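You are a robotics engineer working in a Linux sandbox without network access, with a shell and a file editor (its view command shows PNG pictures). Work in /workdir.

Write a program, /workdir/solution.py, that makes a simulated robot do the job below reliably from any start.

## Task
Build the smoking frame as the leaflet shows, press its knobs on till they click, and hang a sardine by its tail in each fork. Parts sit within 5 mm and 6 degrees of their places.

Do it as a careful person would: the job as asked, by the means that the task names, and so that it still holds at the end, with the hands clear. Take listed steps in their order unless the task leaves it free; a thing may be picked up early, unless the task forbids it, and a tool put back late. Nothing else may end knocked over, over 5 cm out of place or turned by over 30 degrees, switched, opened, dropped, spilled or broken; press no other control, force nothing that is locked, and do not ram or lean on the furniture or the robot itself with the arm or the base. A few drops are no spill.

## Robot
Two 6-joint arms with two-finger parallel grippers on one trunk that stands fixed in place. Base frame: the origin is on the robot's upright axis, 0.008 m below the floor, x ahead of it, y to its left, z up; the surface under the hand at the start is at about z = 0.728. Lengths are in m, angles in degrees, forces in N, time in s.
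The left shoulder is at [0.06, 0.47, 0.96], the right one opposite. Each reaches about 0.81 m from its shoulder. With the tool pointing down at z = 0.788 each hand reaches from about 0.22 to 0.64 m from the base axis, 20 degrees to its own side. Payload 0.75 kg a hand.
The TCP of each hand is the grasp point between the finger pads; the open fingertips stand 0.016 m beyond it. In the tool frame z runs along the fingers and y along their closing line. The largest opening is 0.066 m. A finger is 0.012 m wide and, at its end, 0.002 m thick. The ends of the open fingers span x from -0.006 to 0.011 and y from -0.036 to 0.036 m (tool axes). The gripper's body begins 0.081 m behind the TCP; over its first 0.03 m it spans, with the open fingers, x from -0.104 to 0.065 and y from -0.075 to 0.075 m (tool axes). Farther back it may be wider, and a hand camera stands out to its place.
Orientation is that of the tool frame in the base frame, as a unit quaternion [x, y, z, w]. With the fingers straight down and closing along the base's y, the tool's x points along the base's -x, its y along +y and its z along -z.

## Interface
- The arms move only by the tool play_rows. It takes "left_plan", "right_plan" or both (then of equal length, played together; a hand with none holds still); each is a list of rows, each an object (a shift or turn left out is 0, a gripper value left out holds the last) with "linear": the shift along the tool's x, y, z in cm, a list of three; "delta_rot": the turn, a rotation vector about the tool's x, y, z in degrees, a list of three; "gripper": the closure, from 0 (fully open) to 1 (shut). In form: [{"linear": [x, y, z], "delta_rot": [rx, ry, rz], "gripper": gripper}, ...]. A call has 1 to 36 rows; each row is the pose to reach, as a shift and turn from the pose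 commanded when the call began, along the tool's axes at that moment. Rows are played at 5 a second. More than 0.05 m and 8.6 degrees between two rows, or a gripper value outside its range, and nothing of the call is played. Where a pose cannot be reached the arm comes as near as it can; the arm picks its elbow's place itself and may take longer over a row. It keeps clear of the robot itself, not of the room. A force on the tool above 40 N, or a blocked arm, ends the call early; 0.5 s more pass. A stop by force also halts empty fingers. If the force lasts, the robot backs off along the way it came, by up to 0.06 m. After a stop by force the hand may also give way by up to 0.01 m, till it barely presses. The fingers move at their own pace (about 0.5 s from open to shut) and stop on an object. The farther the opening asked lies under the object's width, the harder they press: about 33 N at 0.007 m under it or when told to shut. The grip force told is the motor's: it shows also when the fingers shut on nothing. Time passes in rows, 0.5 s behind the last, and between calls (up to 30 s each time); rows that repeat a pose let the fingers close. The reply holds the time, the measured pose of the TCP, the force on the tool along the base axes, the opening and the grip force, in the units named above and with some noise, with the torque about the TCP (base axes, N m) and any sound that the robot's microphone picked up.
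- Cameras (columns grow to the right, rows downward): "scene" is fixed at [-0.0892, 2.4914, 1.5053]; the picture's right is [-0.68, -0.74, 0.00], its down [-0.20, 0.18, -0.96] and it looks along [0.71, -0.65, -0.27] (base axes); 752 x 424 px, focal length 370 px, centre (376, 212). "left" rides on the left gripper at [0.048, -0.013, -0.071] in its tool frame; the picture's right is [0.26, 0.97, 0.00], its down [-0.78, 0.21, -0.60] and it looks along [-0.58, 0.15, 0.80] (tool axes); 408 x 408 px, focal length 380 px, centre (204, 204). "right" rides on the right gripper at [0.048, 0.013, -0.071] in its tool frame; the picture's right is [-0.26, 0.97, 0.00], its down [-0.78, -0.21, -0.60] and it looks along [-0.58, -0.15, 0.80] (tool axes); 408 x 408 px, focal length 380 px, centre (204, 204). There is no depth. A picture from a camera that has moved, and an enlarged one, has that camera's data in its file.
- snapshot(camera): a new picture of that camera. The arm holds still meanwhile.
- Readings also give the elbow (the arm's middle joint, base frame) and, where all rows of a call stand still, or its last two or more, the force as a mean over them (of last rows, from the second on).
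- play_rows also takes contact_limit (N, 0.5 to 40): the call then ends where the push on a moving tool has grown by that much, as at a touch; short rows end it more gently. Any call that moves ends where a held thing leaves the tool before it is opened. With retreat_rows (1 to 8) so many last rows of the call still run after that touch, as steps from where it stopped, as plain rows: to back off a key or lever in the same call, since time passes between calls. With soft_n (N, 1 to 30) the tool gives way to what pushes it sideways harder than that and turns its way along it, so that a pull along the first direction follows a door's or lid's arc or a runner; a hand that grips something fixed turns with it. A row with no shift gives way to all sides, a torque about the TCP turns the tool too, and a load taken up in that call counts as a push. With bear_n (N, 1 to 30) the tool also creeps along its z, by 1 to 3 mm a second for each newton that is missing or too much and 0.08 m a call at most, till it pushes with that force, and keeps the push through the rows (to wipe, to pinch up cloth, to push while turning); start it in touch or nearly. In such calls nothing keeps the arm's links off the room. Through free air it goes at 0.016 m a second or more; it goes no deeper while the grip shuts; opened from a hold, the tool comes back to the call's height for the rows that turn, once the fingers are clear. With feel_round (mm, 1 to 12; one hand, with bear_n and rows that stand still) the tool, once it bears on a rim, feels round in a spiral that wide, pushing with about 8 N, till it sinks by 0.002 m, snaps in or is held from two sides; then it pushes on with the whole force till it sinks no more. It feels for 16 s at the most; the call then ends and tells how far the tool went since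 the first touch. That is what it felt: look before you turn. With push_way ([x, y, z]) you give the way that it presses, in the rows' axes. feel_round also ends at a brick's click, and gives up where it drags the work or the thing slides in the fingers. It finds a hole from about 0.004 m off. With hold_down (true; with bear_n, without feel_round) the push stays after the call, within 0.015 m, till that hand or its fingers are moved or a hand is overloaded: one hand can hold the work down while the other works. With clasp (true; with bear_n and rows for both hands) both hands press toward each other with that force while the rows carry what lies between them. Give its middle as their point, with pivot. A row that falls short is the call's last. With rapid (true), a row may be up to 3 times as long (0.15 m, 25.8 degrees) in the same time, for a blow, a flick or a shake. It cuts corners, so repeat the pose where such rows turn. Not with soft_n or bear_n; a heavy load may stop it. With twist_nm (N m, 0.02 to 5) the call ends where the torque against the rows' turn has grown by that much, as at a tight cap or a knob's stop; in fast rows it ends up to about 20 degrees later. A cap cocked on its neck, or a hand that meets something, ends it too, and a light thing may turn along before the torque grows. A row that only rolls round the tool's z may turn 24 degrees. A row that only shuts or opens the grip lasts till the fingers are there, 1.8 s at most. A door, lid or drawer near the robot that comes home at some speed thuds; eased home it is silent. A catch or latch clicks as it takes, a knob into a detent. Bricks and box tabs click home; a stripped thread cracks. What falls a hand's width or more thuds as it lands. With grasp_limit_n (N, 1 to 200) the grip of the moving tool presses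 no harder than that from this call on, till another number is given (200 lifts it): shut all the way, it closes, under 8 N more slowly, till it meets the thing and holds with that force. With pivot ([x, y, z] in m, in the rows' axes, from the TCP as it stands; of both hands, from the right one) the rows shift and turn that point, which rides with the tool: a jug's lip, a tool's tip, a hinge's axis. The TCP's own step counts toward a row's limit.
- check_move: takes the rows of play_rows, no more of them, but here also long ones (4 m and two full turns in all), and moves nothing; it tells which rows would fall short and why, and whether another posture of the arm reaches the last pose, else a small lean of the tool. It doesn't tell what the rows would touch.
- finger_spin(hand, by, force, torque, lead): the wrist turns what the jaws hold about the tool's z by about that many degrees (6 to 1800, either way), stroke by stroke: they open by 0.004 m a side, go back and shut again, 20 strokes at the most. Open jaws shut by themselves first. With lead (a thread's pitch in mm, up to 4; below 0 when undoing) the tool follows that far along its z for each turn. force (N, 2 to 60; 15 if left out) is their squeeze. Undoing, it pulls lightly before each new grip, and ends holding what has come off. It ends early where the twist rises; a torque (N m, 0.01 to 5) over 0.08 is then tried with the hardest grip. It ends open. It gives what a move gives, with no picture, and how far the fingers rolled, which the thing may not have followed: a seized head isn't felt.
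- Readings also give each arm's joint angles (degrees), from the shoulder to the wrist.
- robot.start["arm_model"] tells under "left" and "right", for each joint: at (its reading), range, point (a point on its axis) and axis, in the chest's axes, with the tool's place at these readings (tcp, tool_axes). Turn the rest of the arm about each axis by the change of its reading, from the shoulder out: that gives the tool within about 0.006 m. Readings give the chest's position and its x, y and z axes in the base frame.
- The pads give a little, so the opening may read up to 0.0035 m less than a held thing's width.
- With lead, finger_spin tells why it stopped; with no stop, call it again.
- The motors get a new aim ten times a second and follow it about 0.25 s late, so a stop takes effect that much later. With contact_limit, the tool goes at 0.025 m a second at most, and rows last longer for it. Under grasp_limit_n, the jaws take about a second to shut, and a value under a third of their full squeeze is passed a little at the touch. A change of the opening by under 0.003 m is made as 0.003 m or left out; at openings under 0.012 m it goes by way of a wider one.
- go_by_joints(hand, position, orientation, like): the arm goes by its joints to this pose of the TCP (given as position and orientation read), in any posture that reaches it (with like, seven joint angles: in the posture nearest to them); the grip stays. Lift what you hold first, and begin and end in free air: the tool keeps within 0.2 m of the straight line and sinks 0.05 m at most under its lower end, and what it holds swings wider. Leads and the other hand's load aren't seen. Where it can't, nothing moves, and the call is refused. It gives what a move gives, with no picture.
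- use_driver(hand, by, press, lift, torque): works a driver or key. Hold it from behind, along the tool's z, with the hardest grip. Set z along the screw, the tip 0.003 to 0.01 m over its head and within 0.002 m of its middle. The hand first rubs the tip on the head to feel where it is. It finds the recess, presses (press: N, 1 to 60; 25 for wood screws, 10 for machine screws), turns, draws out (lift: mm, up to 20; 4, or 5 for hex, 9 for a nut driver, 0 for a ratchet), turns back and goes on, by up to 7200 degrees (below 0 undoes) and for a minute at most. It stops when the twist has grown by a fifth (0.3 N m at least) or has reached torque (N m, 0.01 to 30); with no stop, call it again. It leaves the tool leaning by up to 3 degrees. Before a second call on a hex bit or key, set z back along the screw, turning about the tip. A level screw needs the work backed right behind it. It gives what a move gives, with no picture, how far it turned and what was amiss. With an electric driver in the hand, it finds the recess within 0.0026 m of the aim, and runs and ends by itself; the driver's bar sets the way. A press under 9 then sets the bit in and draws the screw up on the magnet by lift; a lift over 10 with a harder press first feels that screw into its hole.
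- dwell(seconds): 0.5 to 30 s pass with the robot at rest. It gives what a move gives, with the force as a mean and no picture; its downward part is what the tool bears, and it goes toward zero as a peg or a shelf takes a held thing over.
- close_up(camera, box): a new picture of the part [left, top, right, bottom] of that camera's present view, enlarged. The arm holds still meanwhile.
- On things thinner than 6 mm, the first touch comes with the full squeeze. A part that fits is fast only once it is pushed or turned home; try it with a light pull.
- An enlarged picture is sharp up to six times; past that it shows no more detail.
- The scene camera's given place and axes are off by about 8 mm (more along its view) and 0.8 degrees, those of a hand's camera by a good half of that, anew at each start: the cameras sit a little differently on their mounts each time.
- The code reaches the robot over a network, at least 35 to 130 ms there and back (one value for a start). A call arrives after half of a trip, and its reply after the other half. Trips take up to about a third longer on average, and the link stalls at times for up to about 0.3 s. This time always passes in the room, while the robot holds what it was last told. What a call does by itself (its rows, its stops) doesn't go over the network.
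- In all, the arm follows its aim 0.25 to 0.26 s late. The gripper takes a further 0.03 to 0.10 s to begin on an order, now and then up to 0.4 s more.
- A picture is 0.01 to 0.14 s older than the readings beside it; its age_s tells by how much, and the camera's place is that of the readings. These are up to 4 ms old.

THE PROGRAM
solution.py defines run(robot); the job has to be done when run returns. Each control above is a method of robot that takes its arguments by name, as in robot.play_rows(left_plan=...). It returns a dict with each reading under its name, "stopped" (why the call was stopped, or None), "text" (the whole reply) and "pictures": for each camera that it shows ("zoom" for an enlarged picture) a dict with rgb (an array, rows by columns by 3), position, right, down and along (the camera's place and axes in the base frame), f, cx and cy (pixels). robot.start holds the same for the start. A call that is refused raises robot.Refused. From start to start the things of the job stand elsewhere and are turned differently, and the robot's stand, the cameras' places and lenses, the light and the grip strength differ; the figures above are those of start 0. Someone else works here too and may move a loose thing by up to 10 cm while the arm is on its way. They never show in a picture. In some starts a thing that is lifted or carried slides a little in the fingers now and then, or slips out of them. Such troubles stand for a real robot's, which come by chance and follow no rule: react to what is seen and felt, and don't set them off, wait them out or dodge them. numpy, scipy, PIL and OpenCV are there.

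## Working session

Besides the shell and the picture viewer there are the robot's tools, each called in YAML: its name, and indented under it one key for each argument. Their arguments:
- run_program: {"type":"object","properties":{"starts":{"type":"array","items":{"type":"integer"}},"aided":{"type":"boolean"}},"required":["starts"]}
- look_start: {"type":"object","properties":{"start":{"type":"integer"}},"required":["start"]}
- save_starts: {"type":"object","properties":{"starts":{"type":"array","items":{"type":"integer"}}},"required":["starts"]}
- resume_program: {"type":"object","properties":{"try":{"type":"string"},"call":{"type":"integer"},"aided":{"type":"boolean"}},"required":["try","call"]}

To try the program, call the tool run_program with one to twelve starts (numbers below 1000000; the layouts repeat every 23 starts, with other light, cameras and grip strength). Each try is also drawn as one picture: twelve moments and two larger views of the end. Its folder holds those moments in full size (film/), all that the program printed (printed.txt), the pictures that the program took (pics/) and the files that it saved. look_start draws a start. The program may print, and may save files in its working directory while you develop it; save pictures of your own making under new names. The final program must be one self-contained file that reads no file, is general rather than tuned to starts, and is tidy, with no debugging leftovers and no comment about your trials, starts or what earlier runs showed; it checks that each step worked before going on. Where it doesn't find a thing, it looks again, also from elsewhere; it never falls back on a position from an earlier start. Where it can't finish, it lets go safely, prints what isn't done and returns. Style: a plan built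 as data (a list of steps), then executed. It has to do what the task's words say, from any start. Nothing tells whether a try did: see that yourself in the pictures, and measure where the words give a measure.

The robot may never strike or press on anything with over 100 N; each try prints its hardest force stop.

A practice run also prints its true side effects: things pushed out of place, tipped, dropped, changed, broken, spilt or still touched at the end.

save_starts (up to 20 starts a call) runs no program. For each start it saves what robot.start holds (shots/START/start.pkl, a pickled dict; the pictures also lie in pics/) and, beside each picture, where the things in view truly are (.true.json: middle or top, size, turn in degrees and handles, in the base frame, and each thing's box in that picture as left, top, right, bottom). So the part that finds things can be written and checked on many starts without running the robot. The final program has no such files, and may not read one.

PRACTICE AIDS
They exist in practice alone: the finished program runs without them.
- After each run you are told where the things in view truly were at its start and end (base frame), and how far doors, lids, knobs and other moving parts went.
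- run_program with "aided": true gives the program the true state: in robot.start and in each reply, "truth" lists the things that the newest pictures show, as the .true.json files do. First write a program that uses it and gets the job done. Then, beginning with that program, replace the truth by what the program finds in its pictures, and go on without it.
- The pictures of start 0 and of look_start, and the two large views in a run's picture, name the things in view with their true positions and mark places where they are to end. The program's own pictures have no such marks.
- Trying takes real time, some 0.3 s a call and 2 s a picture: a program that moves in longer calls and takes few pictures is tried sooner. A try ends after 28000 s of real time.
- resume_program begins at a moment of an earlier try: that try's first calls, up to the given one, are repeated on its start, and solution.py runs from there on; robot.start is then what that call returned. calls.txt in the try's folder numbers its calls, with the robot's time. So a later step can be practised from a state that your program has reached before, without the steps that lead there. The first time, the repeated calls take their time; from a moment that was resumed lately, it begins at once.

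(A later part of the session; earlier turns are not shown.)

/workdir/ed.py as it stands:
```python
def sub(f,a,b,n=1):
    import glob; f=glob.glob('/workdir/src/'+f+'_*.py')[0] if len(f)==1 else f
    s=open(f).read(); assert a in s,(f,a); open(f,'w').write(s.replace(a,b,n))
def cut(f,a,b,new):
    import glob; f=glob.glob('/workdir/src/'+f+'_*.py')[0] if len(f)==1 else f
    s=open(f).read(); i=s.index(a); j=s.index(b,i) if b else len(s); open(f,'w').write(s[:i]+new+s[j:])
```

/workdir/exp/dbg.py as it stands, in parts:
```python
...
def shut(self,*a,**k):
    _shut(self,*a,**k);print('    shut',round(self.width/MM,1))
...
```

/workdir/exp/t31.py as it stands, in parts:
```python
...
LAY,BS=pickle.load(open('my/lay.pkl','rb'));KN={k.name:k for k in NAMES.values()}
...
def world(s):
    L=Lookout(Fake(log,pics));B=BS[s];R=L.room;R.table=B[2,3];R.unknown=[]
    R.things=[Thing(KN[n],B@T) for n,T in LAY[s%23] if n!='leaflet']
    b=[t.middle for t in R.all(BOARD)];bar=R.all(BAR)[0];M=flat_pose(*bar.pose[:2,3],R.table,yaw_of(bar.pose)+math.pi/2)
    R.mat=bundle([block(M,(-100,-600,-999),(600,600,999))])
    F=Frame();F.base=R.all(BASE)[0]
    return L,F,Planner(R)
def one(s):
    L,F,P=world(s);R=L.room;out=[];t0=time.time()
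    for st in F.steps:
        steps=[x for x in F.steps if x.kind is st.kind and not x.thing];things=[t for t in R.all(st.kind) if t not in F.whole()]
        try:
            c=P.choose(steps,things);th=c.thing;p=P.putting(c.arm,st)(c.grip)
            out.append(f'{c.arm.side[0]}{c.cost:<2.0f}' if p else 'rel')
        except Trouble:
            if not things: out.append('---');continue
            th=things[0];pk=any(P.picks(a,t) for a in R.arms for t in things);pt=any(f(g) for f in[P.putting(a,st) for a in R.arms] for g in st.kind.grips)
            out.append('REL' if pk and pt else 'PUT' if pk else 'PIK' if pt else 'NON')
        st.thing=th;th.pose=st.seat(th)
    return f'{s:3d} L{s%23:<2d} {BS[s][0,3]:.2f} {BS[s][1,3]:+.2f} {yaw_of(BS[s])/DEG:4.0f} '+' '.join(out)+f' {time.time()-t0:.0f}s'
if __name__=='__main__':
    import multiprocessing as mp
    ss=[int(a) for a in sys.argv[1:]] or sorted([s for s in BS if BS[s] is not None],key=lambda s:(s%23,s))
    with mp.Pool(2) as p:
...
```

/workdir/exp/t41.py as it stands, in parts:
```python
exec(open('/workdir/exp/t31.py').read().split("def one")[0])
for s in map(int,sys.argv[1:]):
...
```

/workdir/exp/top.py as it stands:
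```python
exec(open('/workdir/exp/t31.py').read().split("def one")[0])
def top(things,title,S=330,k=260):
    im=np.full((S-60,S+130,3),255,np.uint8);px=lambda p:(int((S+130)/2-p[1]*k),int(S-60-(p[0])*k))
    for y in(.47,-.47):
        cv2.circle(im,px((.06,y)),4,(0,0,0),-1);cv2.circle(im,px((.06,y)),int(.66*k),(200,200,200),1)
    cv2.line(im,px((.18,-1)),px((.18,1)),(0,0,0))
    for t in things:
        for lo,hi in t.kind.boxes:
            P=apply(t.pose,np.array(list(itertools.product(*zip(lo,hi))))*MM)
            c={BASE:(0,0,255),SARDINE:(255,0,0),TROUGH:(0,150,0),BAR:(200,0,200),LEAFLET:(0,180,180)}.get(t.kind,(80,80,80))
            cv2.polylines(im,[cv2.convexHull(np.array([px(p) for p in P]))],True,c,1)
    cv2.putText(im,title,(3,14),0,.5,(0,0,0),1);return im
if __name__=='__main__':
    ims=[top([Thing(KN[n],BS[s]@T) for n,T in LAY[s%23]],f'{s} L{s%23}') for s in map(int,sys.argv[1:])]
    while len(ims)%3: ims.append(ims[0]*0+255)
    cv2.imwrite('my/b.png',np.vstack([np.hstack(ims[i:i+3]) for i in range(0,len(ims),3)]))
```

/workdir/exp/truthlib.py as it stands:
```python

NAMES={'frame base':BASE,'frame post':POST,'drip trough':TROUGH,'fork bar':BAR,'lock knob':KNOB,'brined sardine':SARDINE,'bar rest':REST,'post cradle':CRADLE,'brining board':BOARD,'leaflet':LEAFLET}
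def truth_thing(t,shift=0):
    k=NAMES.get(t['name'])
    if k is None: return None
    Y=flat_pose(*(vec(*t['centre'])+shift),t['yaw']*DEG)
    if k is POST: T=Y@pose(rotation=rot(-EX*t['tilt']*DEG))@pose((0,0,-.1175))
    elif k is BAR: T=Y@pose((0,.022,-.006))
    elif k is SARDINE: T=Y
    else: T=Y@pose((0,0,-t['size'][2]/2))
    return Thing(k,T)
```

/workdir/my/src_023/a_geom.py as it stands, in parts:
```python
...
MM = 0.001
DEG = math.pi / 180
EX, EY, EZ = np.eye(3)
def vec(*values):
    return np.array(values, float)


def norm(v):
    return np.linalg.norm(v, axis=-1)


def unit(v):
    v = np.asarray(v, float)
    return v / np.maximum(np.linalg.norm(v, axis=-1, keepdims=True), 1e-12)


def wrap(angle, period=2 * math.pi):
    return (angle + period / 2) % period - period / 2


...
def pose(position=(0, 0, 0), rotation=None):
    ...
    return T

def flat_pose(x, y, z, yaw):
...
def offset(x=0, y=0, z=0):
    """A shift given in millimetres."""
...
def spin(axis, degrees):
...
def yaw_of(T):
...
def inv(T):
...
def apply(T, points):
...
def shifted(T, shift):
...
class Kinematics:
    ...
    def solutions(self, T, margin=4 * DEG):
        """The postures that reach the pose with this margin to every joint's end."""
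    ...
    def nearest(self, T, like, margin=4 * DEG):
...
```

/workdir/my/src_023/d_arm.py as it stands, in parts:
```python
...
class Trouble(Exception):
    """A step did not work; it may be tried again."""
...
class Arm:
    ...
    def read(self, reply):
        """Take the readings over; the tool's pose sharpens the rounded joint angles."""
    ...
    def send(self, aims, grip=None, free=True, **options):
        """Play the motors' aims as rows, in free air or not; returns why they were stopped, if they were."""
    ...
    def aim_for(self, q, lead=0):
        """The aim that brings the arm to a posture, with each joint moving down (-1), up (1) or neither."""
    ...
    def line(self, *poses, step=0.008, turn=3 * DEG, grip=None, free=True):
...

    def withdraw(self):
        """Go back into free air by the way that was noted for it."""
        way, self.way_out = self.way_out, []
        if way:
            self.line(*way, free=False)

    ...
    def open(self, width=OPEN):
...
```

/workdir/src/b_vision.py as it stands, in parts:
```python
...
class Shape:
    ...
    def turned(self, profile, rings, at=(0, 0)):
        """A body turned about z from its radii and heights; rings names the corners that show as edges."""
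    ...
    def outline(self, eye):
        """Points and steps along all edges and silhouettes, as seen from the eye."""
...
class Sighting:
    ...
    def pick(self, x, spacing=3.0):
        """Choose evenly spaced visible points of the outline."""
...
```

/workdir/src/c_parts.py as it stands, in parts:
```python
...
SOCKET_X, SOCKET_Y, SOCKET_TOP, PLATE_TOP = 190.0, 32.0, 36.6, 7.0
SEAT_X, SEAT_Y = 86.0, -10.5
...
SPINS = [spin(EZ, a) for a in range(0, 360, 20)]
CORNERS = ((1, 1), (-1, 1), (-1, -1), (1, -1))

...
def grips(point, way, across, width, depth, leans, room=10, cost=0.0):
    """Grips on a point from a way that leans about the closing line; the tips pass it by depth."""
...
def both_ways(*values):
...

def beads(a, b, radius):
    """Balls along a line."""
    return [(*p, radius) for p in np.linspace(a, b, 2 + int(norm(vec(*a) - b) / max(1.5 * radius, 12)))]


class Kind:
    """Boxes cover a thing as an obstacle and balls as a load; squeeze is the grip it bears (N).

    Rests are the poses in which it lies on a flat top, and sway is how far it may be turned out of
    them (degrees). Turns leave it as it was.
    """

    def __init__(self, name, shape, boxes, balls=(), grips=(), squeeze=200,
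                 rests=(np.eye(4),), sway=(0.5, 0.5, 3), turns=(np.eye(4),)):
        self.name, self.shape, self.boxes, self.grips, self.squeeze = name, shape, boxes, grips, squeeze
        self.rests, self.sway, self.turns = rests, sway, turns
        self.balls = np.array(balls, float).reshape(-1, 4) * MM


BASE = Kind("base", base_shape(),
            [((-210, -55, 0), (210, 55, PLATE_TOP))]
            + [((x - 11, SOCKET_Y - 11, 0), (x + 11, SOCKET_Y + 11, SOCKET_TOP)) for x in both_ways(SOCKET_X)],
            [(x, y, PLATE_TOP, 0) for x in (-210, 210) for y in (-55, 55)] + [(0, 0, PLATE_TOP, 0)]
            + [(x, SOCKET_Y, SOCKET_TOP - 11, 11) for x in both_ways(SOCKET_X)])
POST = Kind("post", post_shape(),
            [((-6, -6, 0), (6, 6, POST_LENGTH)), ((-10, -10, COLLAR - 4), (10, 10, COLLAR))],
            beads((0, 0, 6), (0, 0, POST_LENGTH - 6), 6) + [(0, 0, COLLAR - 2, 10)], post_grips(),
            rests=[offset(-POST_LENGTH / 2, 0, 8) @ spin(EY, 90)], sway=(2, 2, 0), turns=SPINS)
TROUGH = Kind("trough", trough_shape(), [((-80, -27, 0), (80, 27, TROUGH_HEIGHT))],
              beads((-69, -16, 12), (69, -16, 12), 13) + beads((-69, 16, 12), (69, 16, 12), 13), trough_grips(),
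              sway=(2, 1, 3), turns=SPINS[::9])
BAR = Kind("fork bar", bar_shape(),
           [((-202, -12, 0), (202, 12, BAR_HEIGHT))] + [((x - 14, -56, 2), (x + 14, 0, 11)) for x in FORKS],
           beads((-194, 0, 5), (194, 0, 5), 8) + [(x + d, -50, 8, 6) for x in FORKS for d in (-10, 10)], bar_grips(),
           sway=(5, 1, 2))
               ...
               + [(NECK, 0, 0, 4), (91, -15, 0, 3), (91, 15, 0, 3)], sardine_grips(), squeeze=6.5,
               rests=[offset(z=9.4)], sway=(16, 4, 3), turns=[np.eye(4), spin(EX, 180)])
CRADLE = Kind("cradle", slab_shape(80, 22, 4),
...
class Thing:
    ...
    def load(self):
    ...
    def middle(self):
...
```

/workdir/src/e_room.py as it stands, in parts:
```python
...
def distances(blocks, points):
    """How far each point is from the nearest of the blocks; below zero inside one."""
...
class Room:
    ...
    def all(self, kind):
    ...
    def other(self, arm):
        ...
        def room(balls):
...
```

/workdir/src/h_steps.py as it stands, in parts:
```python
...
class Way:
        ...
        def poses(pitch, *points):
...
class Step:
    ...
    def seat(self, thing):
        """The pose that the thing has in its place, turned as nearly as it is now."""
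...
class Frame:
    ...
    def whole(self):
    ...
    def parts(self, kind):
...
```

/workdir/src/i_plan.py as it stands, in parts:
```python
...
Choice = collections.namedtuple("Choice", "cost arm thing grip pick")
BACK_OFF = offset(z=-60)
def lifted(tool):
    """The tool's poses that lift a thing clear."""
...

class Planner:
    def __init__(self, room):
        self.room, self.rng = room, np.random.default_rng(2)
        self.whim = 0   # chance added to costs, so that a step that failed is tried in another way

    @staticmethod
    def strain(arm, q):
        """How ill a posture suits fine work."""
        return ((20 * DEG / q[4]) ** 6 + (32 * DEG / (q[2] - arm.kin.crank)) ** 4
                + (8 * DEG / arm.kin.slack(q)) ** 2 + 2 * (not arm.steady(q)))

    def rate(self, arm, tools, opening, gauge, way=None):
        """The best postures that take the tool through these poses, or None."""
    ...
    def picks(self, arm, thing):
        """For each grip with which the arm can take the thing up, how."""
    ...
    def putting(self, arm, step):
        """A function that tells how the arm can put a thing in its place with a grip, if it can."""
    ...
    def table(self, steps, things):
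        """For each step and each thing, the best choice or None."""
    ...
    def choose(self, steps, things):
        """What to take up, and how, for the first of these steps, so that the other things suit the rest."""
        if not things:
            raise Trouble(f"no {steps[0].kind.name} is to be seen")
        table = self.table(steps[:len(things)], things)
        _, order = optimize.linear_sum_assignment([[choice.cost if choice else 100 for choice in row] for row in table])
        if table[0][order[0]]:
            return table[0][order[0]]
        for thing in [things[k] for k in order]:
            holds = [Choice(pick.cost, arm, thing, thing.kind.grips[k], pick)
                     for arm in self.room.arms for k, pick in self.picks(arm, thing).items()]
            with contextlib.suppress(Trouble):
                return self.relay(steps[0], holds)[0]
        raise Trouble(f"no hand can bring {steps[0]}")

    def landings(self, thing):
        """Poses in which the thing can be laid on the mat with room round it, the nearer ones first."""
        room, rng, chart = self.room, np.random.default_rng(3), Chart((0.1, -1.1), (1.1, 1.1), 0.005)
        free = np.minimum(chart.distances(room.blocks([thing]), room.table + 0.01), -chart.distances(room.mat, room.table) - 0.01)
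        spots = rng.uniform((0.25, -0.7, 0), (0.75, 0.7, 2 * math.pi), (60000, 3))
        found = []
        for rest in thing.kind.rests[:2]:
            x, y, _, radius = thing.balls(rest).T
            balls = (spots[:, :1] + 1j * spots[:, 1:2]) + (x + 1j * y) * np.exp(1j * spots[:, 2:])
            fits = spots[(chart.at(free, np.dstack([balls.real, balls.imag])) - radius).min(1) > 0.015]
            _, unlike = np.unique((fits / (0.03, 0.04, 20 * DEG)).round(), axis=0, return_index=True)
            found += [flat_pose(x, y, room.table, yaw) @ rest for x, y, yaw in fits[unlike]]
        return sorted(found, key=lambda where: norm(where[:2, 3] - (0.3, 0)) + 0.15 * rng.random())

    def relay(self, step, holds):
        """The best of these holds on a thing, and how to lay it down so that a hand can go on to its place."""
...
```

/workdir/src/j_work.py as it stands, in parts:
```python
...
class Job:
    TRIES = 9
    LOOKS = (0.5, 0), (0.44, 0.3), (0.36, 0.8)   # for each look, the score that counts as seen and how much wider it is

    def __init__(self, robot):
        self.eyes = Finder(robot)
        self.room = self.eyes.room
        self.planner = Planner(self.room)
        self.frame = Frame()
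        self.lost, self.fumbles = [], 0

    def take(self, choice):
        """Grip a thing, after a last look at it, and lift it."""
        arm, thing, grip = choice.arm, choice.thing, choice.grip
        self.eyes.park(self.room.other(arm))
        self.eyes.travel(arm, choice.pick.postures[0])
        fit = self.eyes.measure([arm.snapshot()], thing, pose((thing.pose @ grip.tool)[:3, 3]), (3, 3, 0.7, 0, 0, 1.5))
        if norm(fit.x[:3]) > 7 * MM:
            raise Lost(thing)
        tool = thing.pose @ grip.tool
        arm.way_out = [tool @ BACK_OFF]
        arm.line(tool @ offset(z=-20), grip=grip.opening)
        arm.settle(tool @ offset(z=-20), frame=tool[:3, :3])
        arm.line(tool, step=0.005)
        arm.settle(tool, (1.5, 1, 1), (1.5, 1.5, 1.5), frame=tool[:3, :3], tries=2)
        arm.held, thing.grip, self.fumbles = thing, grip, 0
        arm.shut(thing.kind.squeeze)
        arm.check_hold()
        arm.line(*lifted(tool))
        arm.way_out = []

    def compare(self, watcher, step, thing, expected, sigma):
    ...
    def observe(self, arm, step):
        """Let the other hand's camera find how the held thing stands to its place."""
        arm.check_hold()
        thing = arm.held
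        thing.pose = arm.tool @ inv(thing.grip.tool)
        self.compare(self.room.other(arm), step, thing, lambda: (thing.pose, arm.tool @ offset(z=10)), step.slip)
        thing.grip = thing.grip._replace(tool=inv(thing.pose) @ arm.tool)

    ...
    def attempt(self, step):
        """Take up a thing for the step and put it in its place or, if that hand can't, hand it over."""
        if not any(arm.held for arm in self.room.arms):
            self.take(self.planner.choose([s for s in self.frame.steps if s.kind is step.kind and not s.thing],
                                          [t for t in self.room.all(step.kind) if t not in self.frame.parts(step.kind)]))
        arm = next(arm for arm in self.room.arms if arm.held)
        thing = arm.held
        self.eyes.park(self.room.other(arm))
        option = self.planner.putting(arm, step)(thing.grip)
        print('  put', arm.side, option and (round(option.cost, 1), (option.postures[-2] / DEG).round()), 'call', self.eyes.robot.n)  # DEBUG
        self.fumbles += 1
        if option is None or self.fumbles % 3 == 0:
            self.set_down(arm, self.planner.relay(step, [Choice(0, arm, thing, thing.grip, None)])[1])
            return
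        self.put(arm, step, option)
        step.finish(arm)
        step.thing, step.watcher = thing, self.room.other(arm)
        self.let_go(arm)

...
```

```bash
cd /workdir && tail -n +63 my/sweep1.txt | cut -c1-80 | awk 'NR%2==1'; cat > /tmp/e.py <<'E'
from ed import *
sub('c','''def beads(''','''def base_handles():
    """A socket, or the rim of a seat."""
    return ([grip for x, T in itertools.product(both_ways(SOCKET_X), SPINS[:9])
             for grip in grips((x, SOCKET_Y, 27), -EZ, T[:3, 1], 22, 8, both_ways(0, 20, 35, 50))]
            + [grip for x, y in itertools.product(both_ways(40, 80, 120, 150), both_ways(30.3))
               for grip in grips((x, SEAT_Y + y, 14), -EZ, EY, 1, 3, both_ways(30, 48), cost=2)])


def post_handles():
    """Just above the socket."""
    return [grip for T in SPINS for grip in grips((0, 0, 50), -T[:3, 0], T[:3, 1], 12, 7, (-30, -42), room=8)]


def trough_handles():
    """Across an end, or by an end's wall."""
    return [grip for side in (1, -1) for grip in grips((side * 68, 0, 18), -EZ, EY, 54, 6, both_ways(30, 42, 52))
            + grips((side * 79.4, 0, 21), -EZ, EX, 1.2, 6, both_ways(20, 32, 42))]


def sardine_handles():
    """Behind its back or belly with both open fingers, as with a rake."""
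    return [grip._replace(tool=turn @ offset(-20, side * (32 + lean / 4 + abs(skew) / 1.7), -3) @ spin(EZ, skew) @ grip.tool)
            for turn, side, skew, lean in itertools.product(FLANKS, (1, -1), both_ways(0, 15, 30, 45), (15, 25, 35, 45))
            for grip in grips((0, 0, 0), -EZ, EX, 0, 0, [side * lean], room=30, cost=(skew / 20) ** 2)]


def beads(''')
sub('c','CORNERS =','FLANKS = [np.eye(4), spin(EX, 180)]\nCORNERS =')
sub('c','turns=[np.eye(4), spin(EX, 180)])','turns=FLANKS, handles=sardine_handles())')
sub('c','''    them (degrees). Turns leave it as it was.
''','''    them (degrees). Turns leave it as it was. Handles are grips by which it is slid over the table.
''')
sub('c','turns=(np.eye(4),)):','turns=(np.eye(4),), handles=()):')
sub('c','self.rests, self.sway, self.turns = rests, sway, turns','self.rests, self.sway, self.turns, self.handles = rests, sway, turns, handles')
sub('c','SOCKET_TOP - 11, 11) for x in both_ways(SOCKET_X)])','SOCKET_TOP - 11, 11) for x in both_ways(SOCKET_X)], handles=base_handles())')
sub('c','sway=(2, 2, 0), turns=SPINS)','sway=(2, 2, 0), turns=SPINS, handles=post_handles())')
sub('c','turns=SPINS[::9])','turns=SPINS[::9], handles=trough_handles())')

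cut('i','        if table[0][order[0]]:','    def landings(','''        return table[0][order[0]], [things[k] for k in order]

    def roundabout(self, step, things):
        """How to take up one of the things so that it can be handed over for the step, or None."""
        for thing in things:
            holds = [Choice(pick.cost, arm, thing, thing.kind.grips[k], pick)
                     for arm in self.room.arms for k, pick in self.picks(arm, thing).items()]
            with contextlib.suppress(Trouble):
                return self.relay(step, holds)[0]
        return None

    def tracks(self, parts, point):
        """The ways, as poses a centimetre apart, on which the first of some joined parts slides when this point of it is drawn."""
        thing, blocks = parts[0], self.room.blocks(parts)
        rim = thing.kind.shape.outline(apply(inv(thing.pose), 9 * EZ))[0][::12]
        least = np.minimum(distances(blocks, apply(thing.pose, rim)) - MM, 8 * MM)
        for heading in SPINS:
            track, pull = [thing.pose], 0.01 * heading[:3, 0]
            while len(track) < 14:
                across = np.cross(EZ, track[-1][:3, :3] @ point)
                turn = across @ pull / (across @ across + self.FOOTING ** 2) if thing.kind is BASE else 0
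                where = shifted(turned(track[-1], EZ * turn, apply(track[-1], point)), pull)
                points = apply(where, rim)
                if np.any(distances(blocks, points) < least) or distances(self.room.mat, points).max() > 0:
                    break
                track = track + [where]
                if len(track) > 3 and len(track) % 2 == 0:
                    yield track

    def drag(self, parts, fault):
        """How to slide some joined parts so that the fault of the first one's pose gets much smaller, or None."""
        thing, best, tracks = parts[0], None, {}
        for part, arm in itertools.product(parts, self.room.arms):
            gauge, free = self.room.gauge(without=[part]), self.room.gauge(without=parts)
            for grip in part.kind.handles if part is thing or part.kind is POST else ():
                tool = part.pose @ grip.tool
                start = tool[2, 2] < -0.4 and self.rate(arm, [tool @ BACK_OFF, tool], grip.opening, gauge)
                if not start:
                    continue
                local = inv(thing.pose) @ tool
                point = tuple(apply(local, vec(2.5, 0, 9) * MM).round(2))
                if point not in tracks:
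                    tracks[point] = sorted(((fault(track[-1]) + len(track) / 5, track) for track in self.tracks(parts, point)
                                            if fault(track[-1]) < fault(thing.pose) - 3), key=lambda pair: pair[0])
                for cost, track in tracks[point]:
                    tools = [where @ local for where in track]
                    if best and cost + grip.cost + start.cost > best.cost:
                        break
                    if grip.width or unit((tool - tools[-1])[:2, 3]) @ unit(tool[:2, 2]) > 0.9:
                        option = self.rate(arm, [tool @ BACK_OFF] + tools[1::2] + [tools[-1] @ BACK_OFF], grip.opening, free, track)
                        cost += grip.cost + max(start.cost, option.cost) if option else math.inf
                        if cost < (best.cost if best else math.inf):
                            best = Choice(cost, arm, part, grip, option._replace(way=[inv(tool) @ T for T in tools[1:]]))
        return best

    def draw_nearer(self, things):
        """How to slide one of these things toward a hand that can't take it up where it lies, or None."""
        for thing in things:
            tools = np.array([grip.tool for grip in thing.kind.grips if (thing.pose @ grip.tool)[2, 2] < -0.8]).reshape(-1, 4, 4)
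            wrists = tools[:, :3, 3] - tools[:, :3, 2] * self.room.arms[0].kin.hand
            shoulders = [arm.kin.shoulder for arm in self.room.arms]
            choice = self.drag([thing], lambda where: 200 * max(cdist(apply(where, wrists), shoulders).min(initial=1) - 0.54, 0))
            if choice:
                return choice
        return None

    def bring_round(self, frame):
        """How to slide the frame nearer, and to lie across the way ahead with its forks toward the robot if they nearly are."""
        base = frame.base
        ends = vec((SOCKET_X, 0, 0), (-SOCKET_X, 0, 0)) * MM
        goal = apply(flat_pose(0.44, *base.pose[1:3, 3], math.pi / 2 * np.sign(base.pose[1, 0] - 0.6)), ends)
        return self.drag(frame.whole(), lambda where: 200 * norm(((apply(where, ends) - goal) * (1, 0.5, 0)).ravel()))

''')
sub('i','''        """What to take up, and how, for the first of these steps, so that the other things suit the rest."""''',
'''        """The choice, if any, for the first of these steps such that the other things suit the rest, and the things in that order."""''')
sub('i','class Planner:\n','class Planner:\n    FOOTING = 0.17   # how far from its middle the base rubs on the mat\n\n')

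sub('d','''    def withdraw(self):''','''    def haul(self, poses):
        """Draw something along these poses, pulling as much harder as it drags, and ease off at the end."""
        strain = np.zeros(6)
        for T in poses + poses[-1:] * 2:
            q = self.kin.nearest(T, self.q, DEG)
            if q is None or self.send(list(np.linspace(self.aim, self.aim_for(q) + strain, 6)[[1, 2, 3, 4, 5, 5]]), free=False):
                break
            strain += 0.8 * (q - self.q)
            strain /= max(1, norm(strain * self.STIFFNESS) / 8)
            print('   haul', ((T - self.tool)[:3, 3] / MM).round(1), (strain * self.STIFFNESS).round(2), self.force, self.width)  # DEBUG
        self.send(list(np.linspace(self.aim, self.aim_for(self.q), 10)[1:]), free=False)

    def withdraw(self):''')

sub('j','''    def take(self, choice):
        """Grip a thing, after a last look at it, and lift it."""''','''    def reach(self, choice):
        """Bring the open fingers round a thing, after a last look at it."""''')
sub('j','''        arm.held, thing.grip, self.fumbles = thing, grip, 0
''','''
    def slide(self, choice, parts):
        """Draw some joined parts over the table."""
        arm, grip = choice.arm, choice.grip
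        print('  slide', arm.side, choice.thing.kind.name, round(choice.cost, 1), (grip.tool[:3, 3] / MM).round(), (choice.pick.postures[1] / DEG).round(), 'call', self.eyes.robot.n)  # DEBUG
        self.reach(choice)
        if grip.width:
            arm.shut(choice.thing.kind.squeeze)
        before = arm.tool
        arm.haul([before @ T for T in choice.pick.way])
        change = arm.tool @ inv(before)
        change = flat_pose(*arm.tool[:2, 3], 0, yaw_of(change)) @ flat_pose(*-before[:2, 3], 0, 0)
        for part in parts:
            part.pose = change @ part.pose
        print('  slid', parts[0].pose[:3, 3], yaw_of(parts[0].pose) / DEG)  # DEBUG
        self.lost.append(parts[0])
        arm.way_out = [arm.tool @ BACK_OFF]
        arm.open(grip.opening)
        if not grip.width:
            arm.way_out = [shifted(arm.tool, (0.008 * unit(arm.tool[:3, 2] * (1, 1, 0)) + z * EZ)) for z in (0, 0.03)]
        arm.withdraw()

    def take(self, choice):
        """Grip a thing and lift it."""
        arm, thing = choice.arm, choice.thing
        self.reach(choice)
        arm.held, thing.grip, self.fumbles = thing, choice.grip, 0
''')
sub('j','''        arm.line(*lifted(tool))
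        arm.way_out = []
''','''        arm.line(*lifted(thing.pose @ thing.grip.tool))
        arm.way_out = []

    def fetch(self, step):
        """Take up a thing for the step or, where the hands don't reach, slide it or the frame nearer."""
        planner, frame = self.planner, self.frame
        choice, things = planner.choose([other for other in frame.steps if other.kind is step.kind and not other.thing],
                                        [thing for thing in self.room.all(step.kind) if thing not in frame.whole()])
        awkward = abs(frame.base.pose[0, 0]) > 0.45 if step.kind is POST else step.kind is BAR and (not choice or choice.cost > 6)
        if awkward and (drag := planner.bring_round(frame)):
            self.slide(drag, frame.whole())
        elif choice := choice or planner.roundabout(step, things):
            self.take(choice)
        elif drag := planner.draw_nearer(things):
            self.slide(drag, [drag.thing])
        elif drag := planner.bring_round(frame):
            self.slide(drag, frame.whole())
        else:
            raise Trouble("no hand can bring it")
''')
cut('j','''            self.take(self.planner.choose([s for''','        thing = arm.held\n        self.eyes.park','''            self.fetch(step)
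        arm = next((arm for arm in self.room.arms if arm.held), None)
        if not arm:
            return
''')
sub('j','TRIES = 9','TRIES = 14')
cut('exp/t31.py','def one(s):',"if __name__",'''class Dry(Job):
    def __init__(J,L,F,P): J.eyes,J.frame,J.planner,J.room=L,F,P,L.room;J.out='';J.c=None;J.trace=[]
    def slide(J,c,parts):
        T=c.thing.pose@c.grip.tool;ch=T@c.pick.way[-1]@inv(T)
        for p in parts: p.pose=ch@p.pose
        J.out+='D' if parts[0].kind is BASE else 'd';J.trace.append([Thing(t.kind,t.pose) for t in J.room.things])
    def take(J,c): J.c=c
def one(s,keep=None):
    L,F,P=world(s);R=L.room;out=[];t0=time.time();J=Dry(L,F,P)
    for st in F.steps:
        J.out='';J.c=None;things=[t for t in R.all(st.kind) if t not in F.whole()]
        try:
            for k in range(9):
                if not J.c: J.fetch(st)
            if not J.c: raise Trouble()
            c=J.c;th=c.thing;p=P.putting(c.arm,st)(c.grip)
            out.append(J.out+(f'{c.arm.side[0]}{c.cost:.0f}' if p else 'rel'))
        except Trouble:
            if not things: out.append('---');continue
            th=things[0];pk=any(P.picks(a,t) for a in R.arms for t in things);pt=any(f(g) for f in[P.putting(a,st) for a in R.arms] for g in st.kind.grips)
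            out.append(J.out+('REL' if pk and pt else 'PUT' if pk else 'PIK' if pt else 'NON'))
        st.thing=th;th.pose=st.seat(th)
    if keep is not None: keep+=J.trace
    B=F.base.pose
    return f'{s:3d} L{s%23:<2d} {BS[s][0,3]:.2f} {BS[s][1,3]:+.2f} {yaw_of(BS[s])/DEG:4.0f} '+' '.join(out)+(f' -> {B[0,3]:.2f} {B[1,3]:.2f} {yaw_of(B)/DEG:.0f}' if 'D' in ''.join(out) else '')+f' {time.time()-t0:.0f}s'
UNIQ=list({(s%23,round(BS[s][0,3]/.02),round(BS[s][1,3]/.02)):s for s in sorted(BS,reverse=True) if BS[s] is not None}.values())
''')
sub('exp/t31.py','sorted([s for s in BS if BS[s] is not None],key','sorted(UNIQ,key')
E
pkill -f t31.py; python3 /tmp/e.py; time python3 exp/t31.py 49 6 18 22 9 47 11 21
```

```text
 17 L17 0.56 +0.27  -79 l3  l1  l1  l1  l1  l1  l2  l1  rel rel l0  PIK PIK 22s
 63 L17 0.56 +0.02  -79 l1  r1  l2  r5  REL l1  r2  l1  r1  l1  r1  rel PIK 14s
 18 L18 0.62 +0.29 -179 PUT l1  l2  l1  l2  PUT l0  PUT l3  rel rel PIK PIK 20s
 64 L18 0.62 +0.29 -179 PUT l1  l3  l1  l2  PUT l0  PUT l3  rel rel PIK PIK 19s
 19 L19 0.48 +0.04  -91 l2  r1  l1  r2  l2  l1  r1  l1  r1  l1  r1  r1  PIK 21s
 65 L19 0.58 -0.16  -91 l1  r1  r3  r1  r2  l3  r1  l3  r1  rel r4  PIK PIK 15s
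 43 L20 0.59 -0.02 -101 l1  r1  l6  r3  REL l2  r1  l1  r1  l1  r1  PIK PIK 11s
 49 L3  0.53 -0.00  -92 l1 r1 l2 r2 Dl3 l1 r1 l1 r1 l1 r1 l1 ddr3 -> 0.49 -0.00 -80 19s
  6 L6  0.57 +0.00  -87 l1 r1 l3 r4 Dl3 l1 r1 l1 r1 l1 r2 l1 rel -> 0.53 0.00 -105 18s
 18 L18 0.62 +0.29 -179 DDDDl1 l0 l1 l0 l1 l1 l0 rel rel l0 l0 DDPIK PIK -> 0.44 0.37 -93 31s
 22 L22 0.68 -0.18  -19 DDDl1 PUT r3 rel Dl4 l1 rel l3 rel r3 r0 r1 drel -> 0.56 -0.01 -42 26s
  9 L9  0.63 -0.08  -88 l1 r1 l13 r4 r6 l2 r1 l2 r1 rel drel DDDPIK PIK -> 0.48 -0.08 -97 15s
 47 L1  0.62 -0.24  -90 r0 DREL r2 r1 r2 r2 r1 r1 r0 rel rel DPIK PIK -> 0.55 -0.26 -109 35s
 11 L11 0.46 +0.03  -89 l3 r1 l0 PIK rel l1 r0 l1 r1 l1 r1 l1 r2 28s
 21 L21 0.57 +0.03   81 r2 l1 r8 l5 DDl2 r0 l0 rel l10 r7 l6 l6 DPUT -> 0.44 0.04 92 42s
real	2m6.638s
user	3m27.973s
sys	0m2.301s
```

```bash
cd /workdir && cat > exp/t42.py <<'E'
"""per stand: things that can't be picked even alone; handles feasible"""
exec(open('/workdir/exp/t31.py').read().split("if __name__")[0])
def chk(s):
    L,F,P=world(s);R=L.room;out=[];allt=list(R.things)
    for t in allt:
        if not t.kind.grips: continue
        R.things=[o for o in allt if o is t or o.kind is not t.kind or o.middle[0]>t.middle[0]]
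        if any(P.picks(a,t) for a in R.arms): continue
        a=min(R.arms,key=lambda a:norm(a.kin.shoulder-t.middle));g=R.gauge(without=[t]);d=t.middle-a.kin.shoulder
        H=[t.pose@h.tool for h in t.kind.handles]
        n0=sum(1 for T in H if T[2,2]<-.4 and a.kin.solutions(T));n=sum(1 for T,h in zip(H,t.kind.handles) if T[2,2]<-.4 and P.rate(a,[T@BACK_OFF,T],h.opening,g))
        out.append(f'{t.kind.name[:4]} {norm(d[:2]):.2f}/{wrap(yaw_of(t.pose)-math.atan2(d[1],d[0]))/DEG:.0f} {n0},{n},{"ok" if P.draw_nearer([t]) else "NO"}')
    return f'{s}: '+' | '.join(out) if out else ''
if __name__=='__main__':
    import multiprocessing as mp
    with mp.Pool(2) as p:
        for r in p.imap(chk,[int(a) for a in sys.argv[1:]] or sorted(UNIQ,key=lambda s:(s%23,s))):
            if r: print(r,flush=True)
E
time python3 exp/t42.py
```

```text
0: sard 0.73/168 0,0,NO
47: sard 0.68/119 0,0,NO | sard 0.70/118 0,0,NO
2: sard 0.64/77 14,9,NO
25: sard 0.61/91 25,18,NO
48: sard 0.68/69 0,0,NO
3: sard 0.61/95 27,23,ok | sard 0.69/-82 0,0,NO
26: sard 0.71/66 0,0,NO | sard 0.84/-42 0,0,NO
49: sard 0.65/-87 5,3,ok
4: sard 0.61/-96 25,21,ok | sard 0.58/77 56,36,NO
73: sard 0.66/-97 4,3,NO | sard 0.63/78 19,13,NO
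28: sard 0.64/82 15,11,ok
51: sard 0.60/91 37,33,ok | sard 0.66/88 1,0,NO
75: sard 0.67/130 0,0,NO
8: sard 0.59/94 42,37,ok
9: sard 0.61/100 21,5,ok | sard 0.68/102 0,0,NO | sard 0.66/-136 0,0,NO
10: sard 0.65/117 6,2,ok | sard 0.71/118 0,0,NO | sard 0.62/-66 28,20,ok | sard 0.73/-141 0,0,NO
33: sard 0.60/107 28,26,ok
11: trou 0.71/47 4,4,ok
57: trou 0.83/53 0,0,NO | sard 0.62/-83 22,11,ok | sard 0.75/-146 0,0,NO
80: trou 0.68/98 4,3,ok | sard 0.72/-112 0,0,NO | sard 0.79/-102 0,0,NO
12: sard 0.59/95 39,35,ok
35: sard 0.64/90 11,9,ok | sard 0.68/-144 0,0,NO
59: sard 0.67/121 0,0,NO | sard 0.74/-70 0,0,NO | sard 0.68/-135 0,0,NO
15: sard 0.71/103 0,0,NO
16: sard 0.61/-92 26,22,ok | sard 0.72/73 0,0,NO
39: sard 0.67/69 3,1,ok
17: sard 0.62/-110 18,16,ok | sard 0.73/-55 0,0,NO
18: sard 0.54/69 81,45,NO | sard 0.72/91 0,0,NO
87: sard 0.45/110 99,43,NO
19: sard 0.54/-80 80,43,NO
65: sard 0.71/-66 0,0,NO | sard 0.68/-118 0,0,NO
20: sard 0.65/81 6,2,ok | sard 0.70/42 0,0,NO
66: sard 0.65/91 7,5,ok | sard 0.69/51 0,0,NO
44: sard 0.72/-45 0,0,NO
22: sard 0.61/108 24,21,ok
real	0m34.304s
user	1m6.117s
sys	0m0.168s
```

```bash
cd /workdir && python3 - <<'E'
import json,glob,numpy as np
for s in (0,47,48,3,26,73,51,75,9,10,57,80,35,59,15,16,17,18,65,20,44):
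    T=[]
    for f in glob.glob(f'/workdir/shots/{s}/pics/*.true.json'):
        d=json.load(open(f)); T+=d if isinstance(d,list) else d.get('things',d)
    b=[t for t in T if t['name']=='frame base'][0];z0=b['centre'][2]-b['size'][2]/2
    fs={tuple(t['centre']):t for t in T if 'sardine' in t['name']}.values()
    r=lambda t:np.hypot(t['centre'][0]-.06,abs(t['centre'][1])-.47)
    print(s,[(round(float(r(t)),2),t['centre'][:2],round((t['centre'][2]-z0)*1000),t['yaw'],t['tilt']) for t in fs if r(t)>.655],sorted({(*t['centre'][:2],t['yaw']) for t in T if t['name']=='brining board'}))
E
python3 exp/top.py 47 3 9 10 15 16 20 65 35
```

```text
0 [(0.73, [0.708, -0.14], 13, -165.0, 4)] []
47 [(0.68, [0.654, 0.144], 19, 90.0, 1), (0.7, [0.711, 0.212], 19, 96.0, 1), (0.71, [0.75, -0.642], 13, -11.0, 7)] []
48 [(0.68, [0.668, -0.167], 13, 96.0, 36)] []
3 [(0.69, [0.742, -0.388], 8, -75.0, 1)] []
26 [(0.71, [0.624, -0.034], 18, 104.0, 1), (0.84, [0.766, 0.012], 8, -75.0, 1)] []
73 [(0.66, [0.702, 0.32], 18, -110.0, 1)] []
51 [(0.66, [0.695, -0.279], 18, 105.0, 1)] []
75 [(0.67, [0.613, 0.096], 19, 96.0, 1), (0.73, [0.775, -0.634], 13, -14.0, 8)] []
9 [(0.68, [0.708, 0.277], 18, 85.0, 1), (0.66, [0.715, -0.519], 13, -140.0, 10)] []
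10 [(0.71, [0.683, 0.13], 19, 89.0, 1), (0.73, [0.79, -0.508], 13, -144.0, 6)] []
57 [(0.75, [0.794, -0.295], 12, -133.0, 4)] []
80 [(0.66, [0.554, -0.029], 19, -67.0, 1), (0.72, [0.616, -0.007], 19, -72.0, 1), (0.79, [0.738, 0.055], 12, -133.0, 4)] []
35 [(0.68, [0.732, -0.345], 9, -133.0, 1)] []
59 [(0.67, [0.575, 0.046], 18, 82.0, 1), (0.74, [0.691, 0.083], 11, -102.0, 20), (0.68, [0.709, -0.658], 12, -151.0, 3)] []
15 [(0.71, [0.748, -0.313], 9, 116.0, 1)] [(0.533, -0.354, -87.0)]
16 [(0.72, [0.772, -0.397], 16, 79.0, 17)] []
17 [(0.73, [0.704, -0.127], 13, -27.0, 7)] []
18 [(0.72, [0.624, -0.025], 12, 129.0, 3)] [(0.488, 0.015, -76.0)]
65 [(0.71, [0.68, 0.133], 8, -95.0, 1), (0.68, [0.733, -0.537], 18, -124.0, 1)] []
20 [(0.7, [0.748, -0.329], 9, 54.0, 1)] []
44 [(0.72, [0.677, -0.099], 12, -14.0, 6)] []
```

```bash
cd /workdir && wc -l src/*.py exp/*.py | tail -70 && cat build.sh && cat ed.py
```

```text
   193 src/a_geom.py
   367 src/b_vision.py
   280 src/c_parts.py
   338 src/d_arm.py
   150 src/e_room.py
   339 src/f_survey.py
   185 src/g_eyes.py
   213 src/h_steps.py
   210 src/i_plan.py
   266 src/j_work.py
    11 exp/calls.py
    42 exp/dbg.py
    22 exp/e1.py
    31 exp/e2.py
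    34 exp/e3.py
    17 exp/e4.py
    19 exp/e5.py
    17 exp/e6.py
    23 exp/e7.py
     5 exp/e8.py
    19 exp/e9.py
    12 exp/grip.py
    30 exp/harness.py
    37 exp/mini.py
     1 exp/none.py
    33 exp/refit.py
    18 exp/show.py
    29 exp/t20.py
    43 exp/t21.py
    13 exp/t22.py
    11 exp/t23.py
    12 exp/t24.py
    46 exp/t25.py
    24 exp/t26.py
    10 exp/t27.py
    11 exp/t28.py
    50 exp/t29.py
    18 exp/t30.py
    44 exp/t31.py
    37 exp/t32.py
    14 exp/t33.py
    29 exp/t34.py
    10 exp/t35.py
     8 exp/t36.py
    13 exp/t37.py
    14 exp/t38.py
    12 exp/t39.py
    21 exp/t40.py
    12 exp/t41.py
    18 exp/t42.py
    16 exp/top.py
    10 exp/tr.py
    11 exp/truthlib.py
    10 exp/v13.py
  3458 total
#!/bin/bash
cd /workdir; cat src/[a-y]_*.py exp/truthlib.py exp/dbg.py $1 exp/harness.py > solution.py; python3 -m py_compile solution.py
def sub(f,a,b,n=1):
    import glob; f=glob.glob('/workdir/src/'+f+'_*.py')[0] if len(f)==1 else f
    s=open(f).read(); assert a in s,(f,a); open(f,'w').write(s.replace(a,b,n))
def cut(f,a,b,new):
    import glob; f=glob.glob('/workdir/src/'+f+'_*.py')[0] if len(f)==1 else f
    s=open(f).read(); i=s.index(a); j=s.index(b,i) if b else len(s); open(f,'w').write(s[:i]+new+s[j:])
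```

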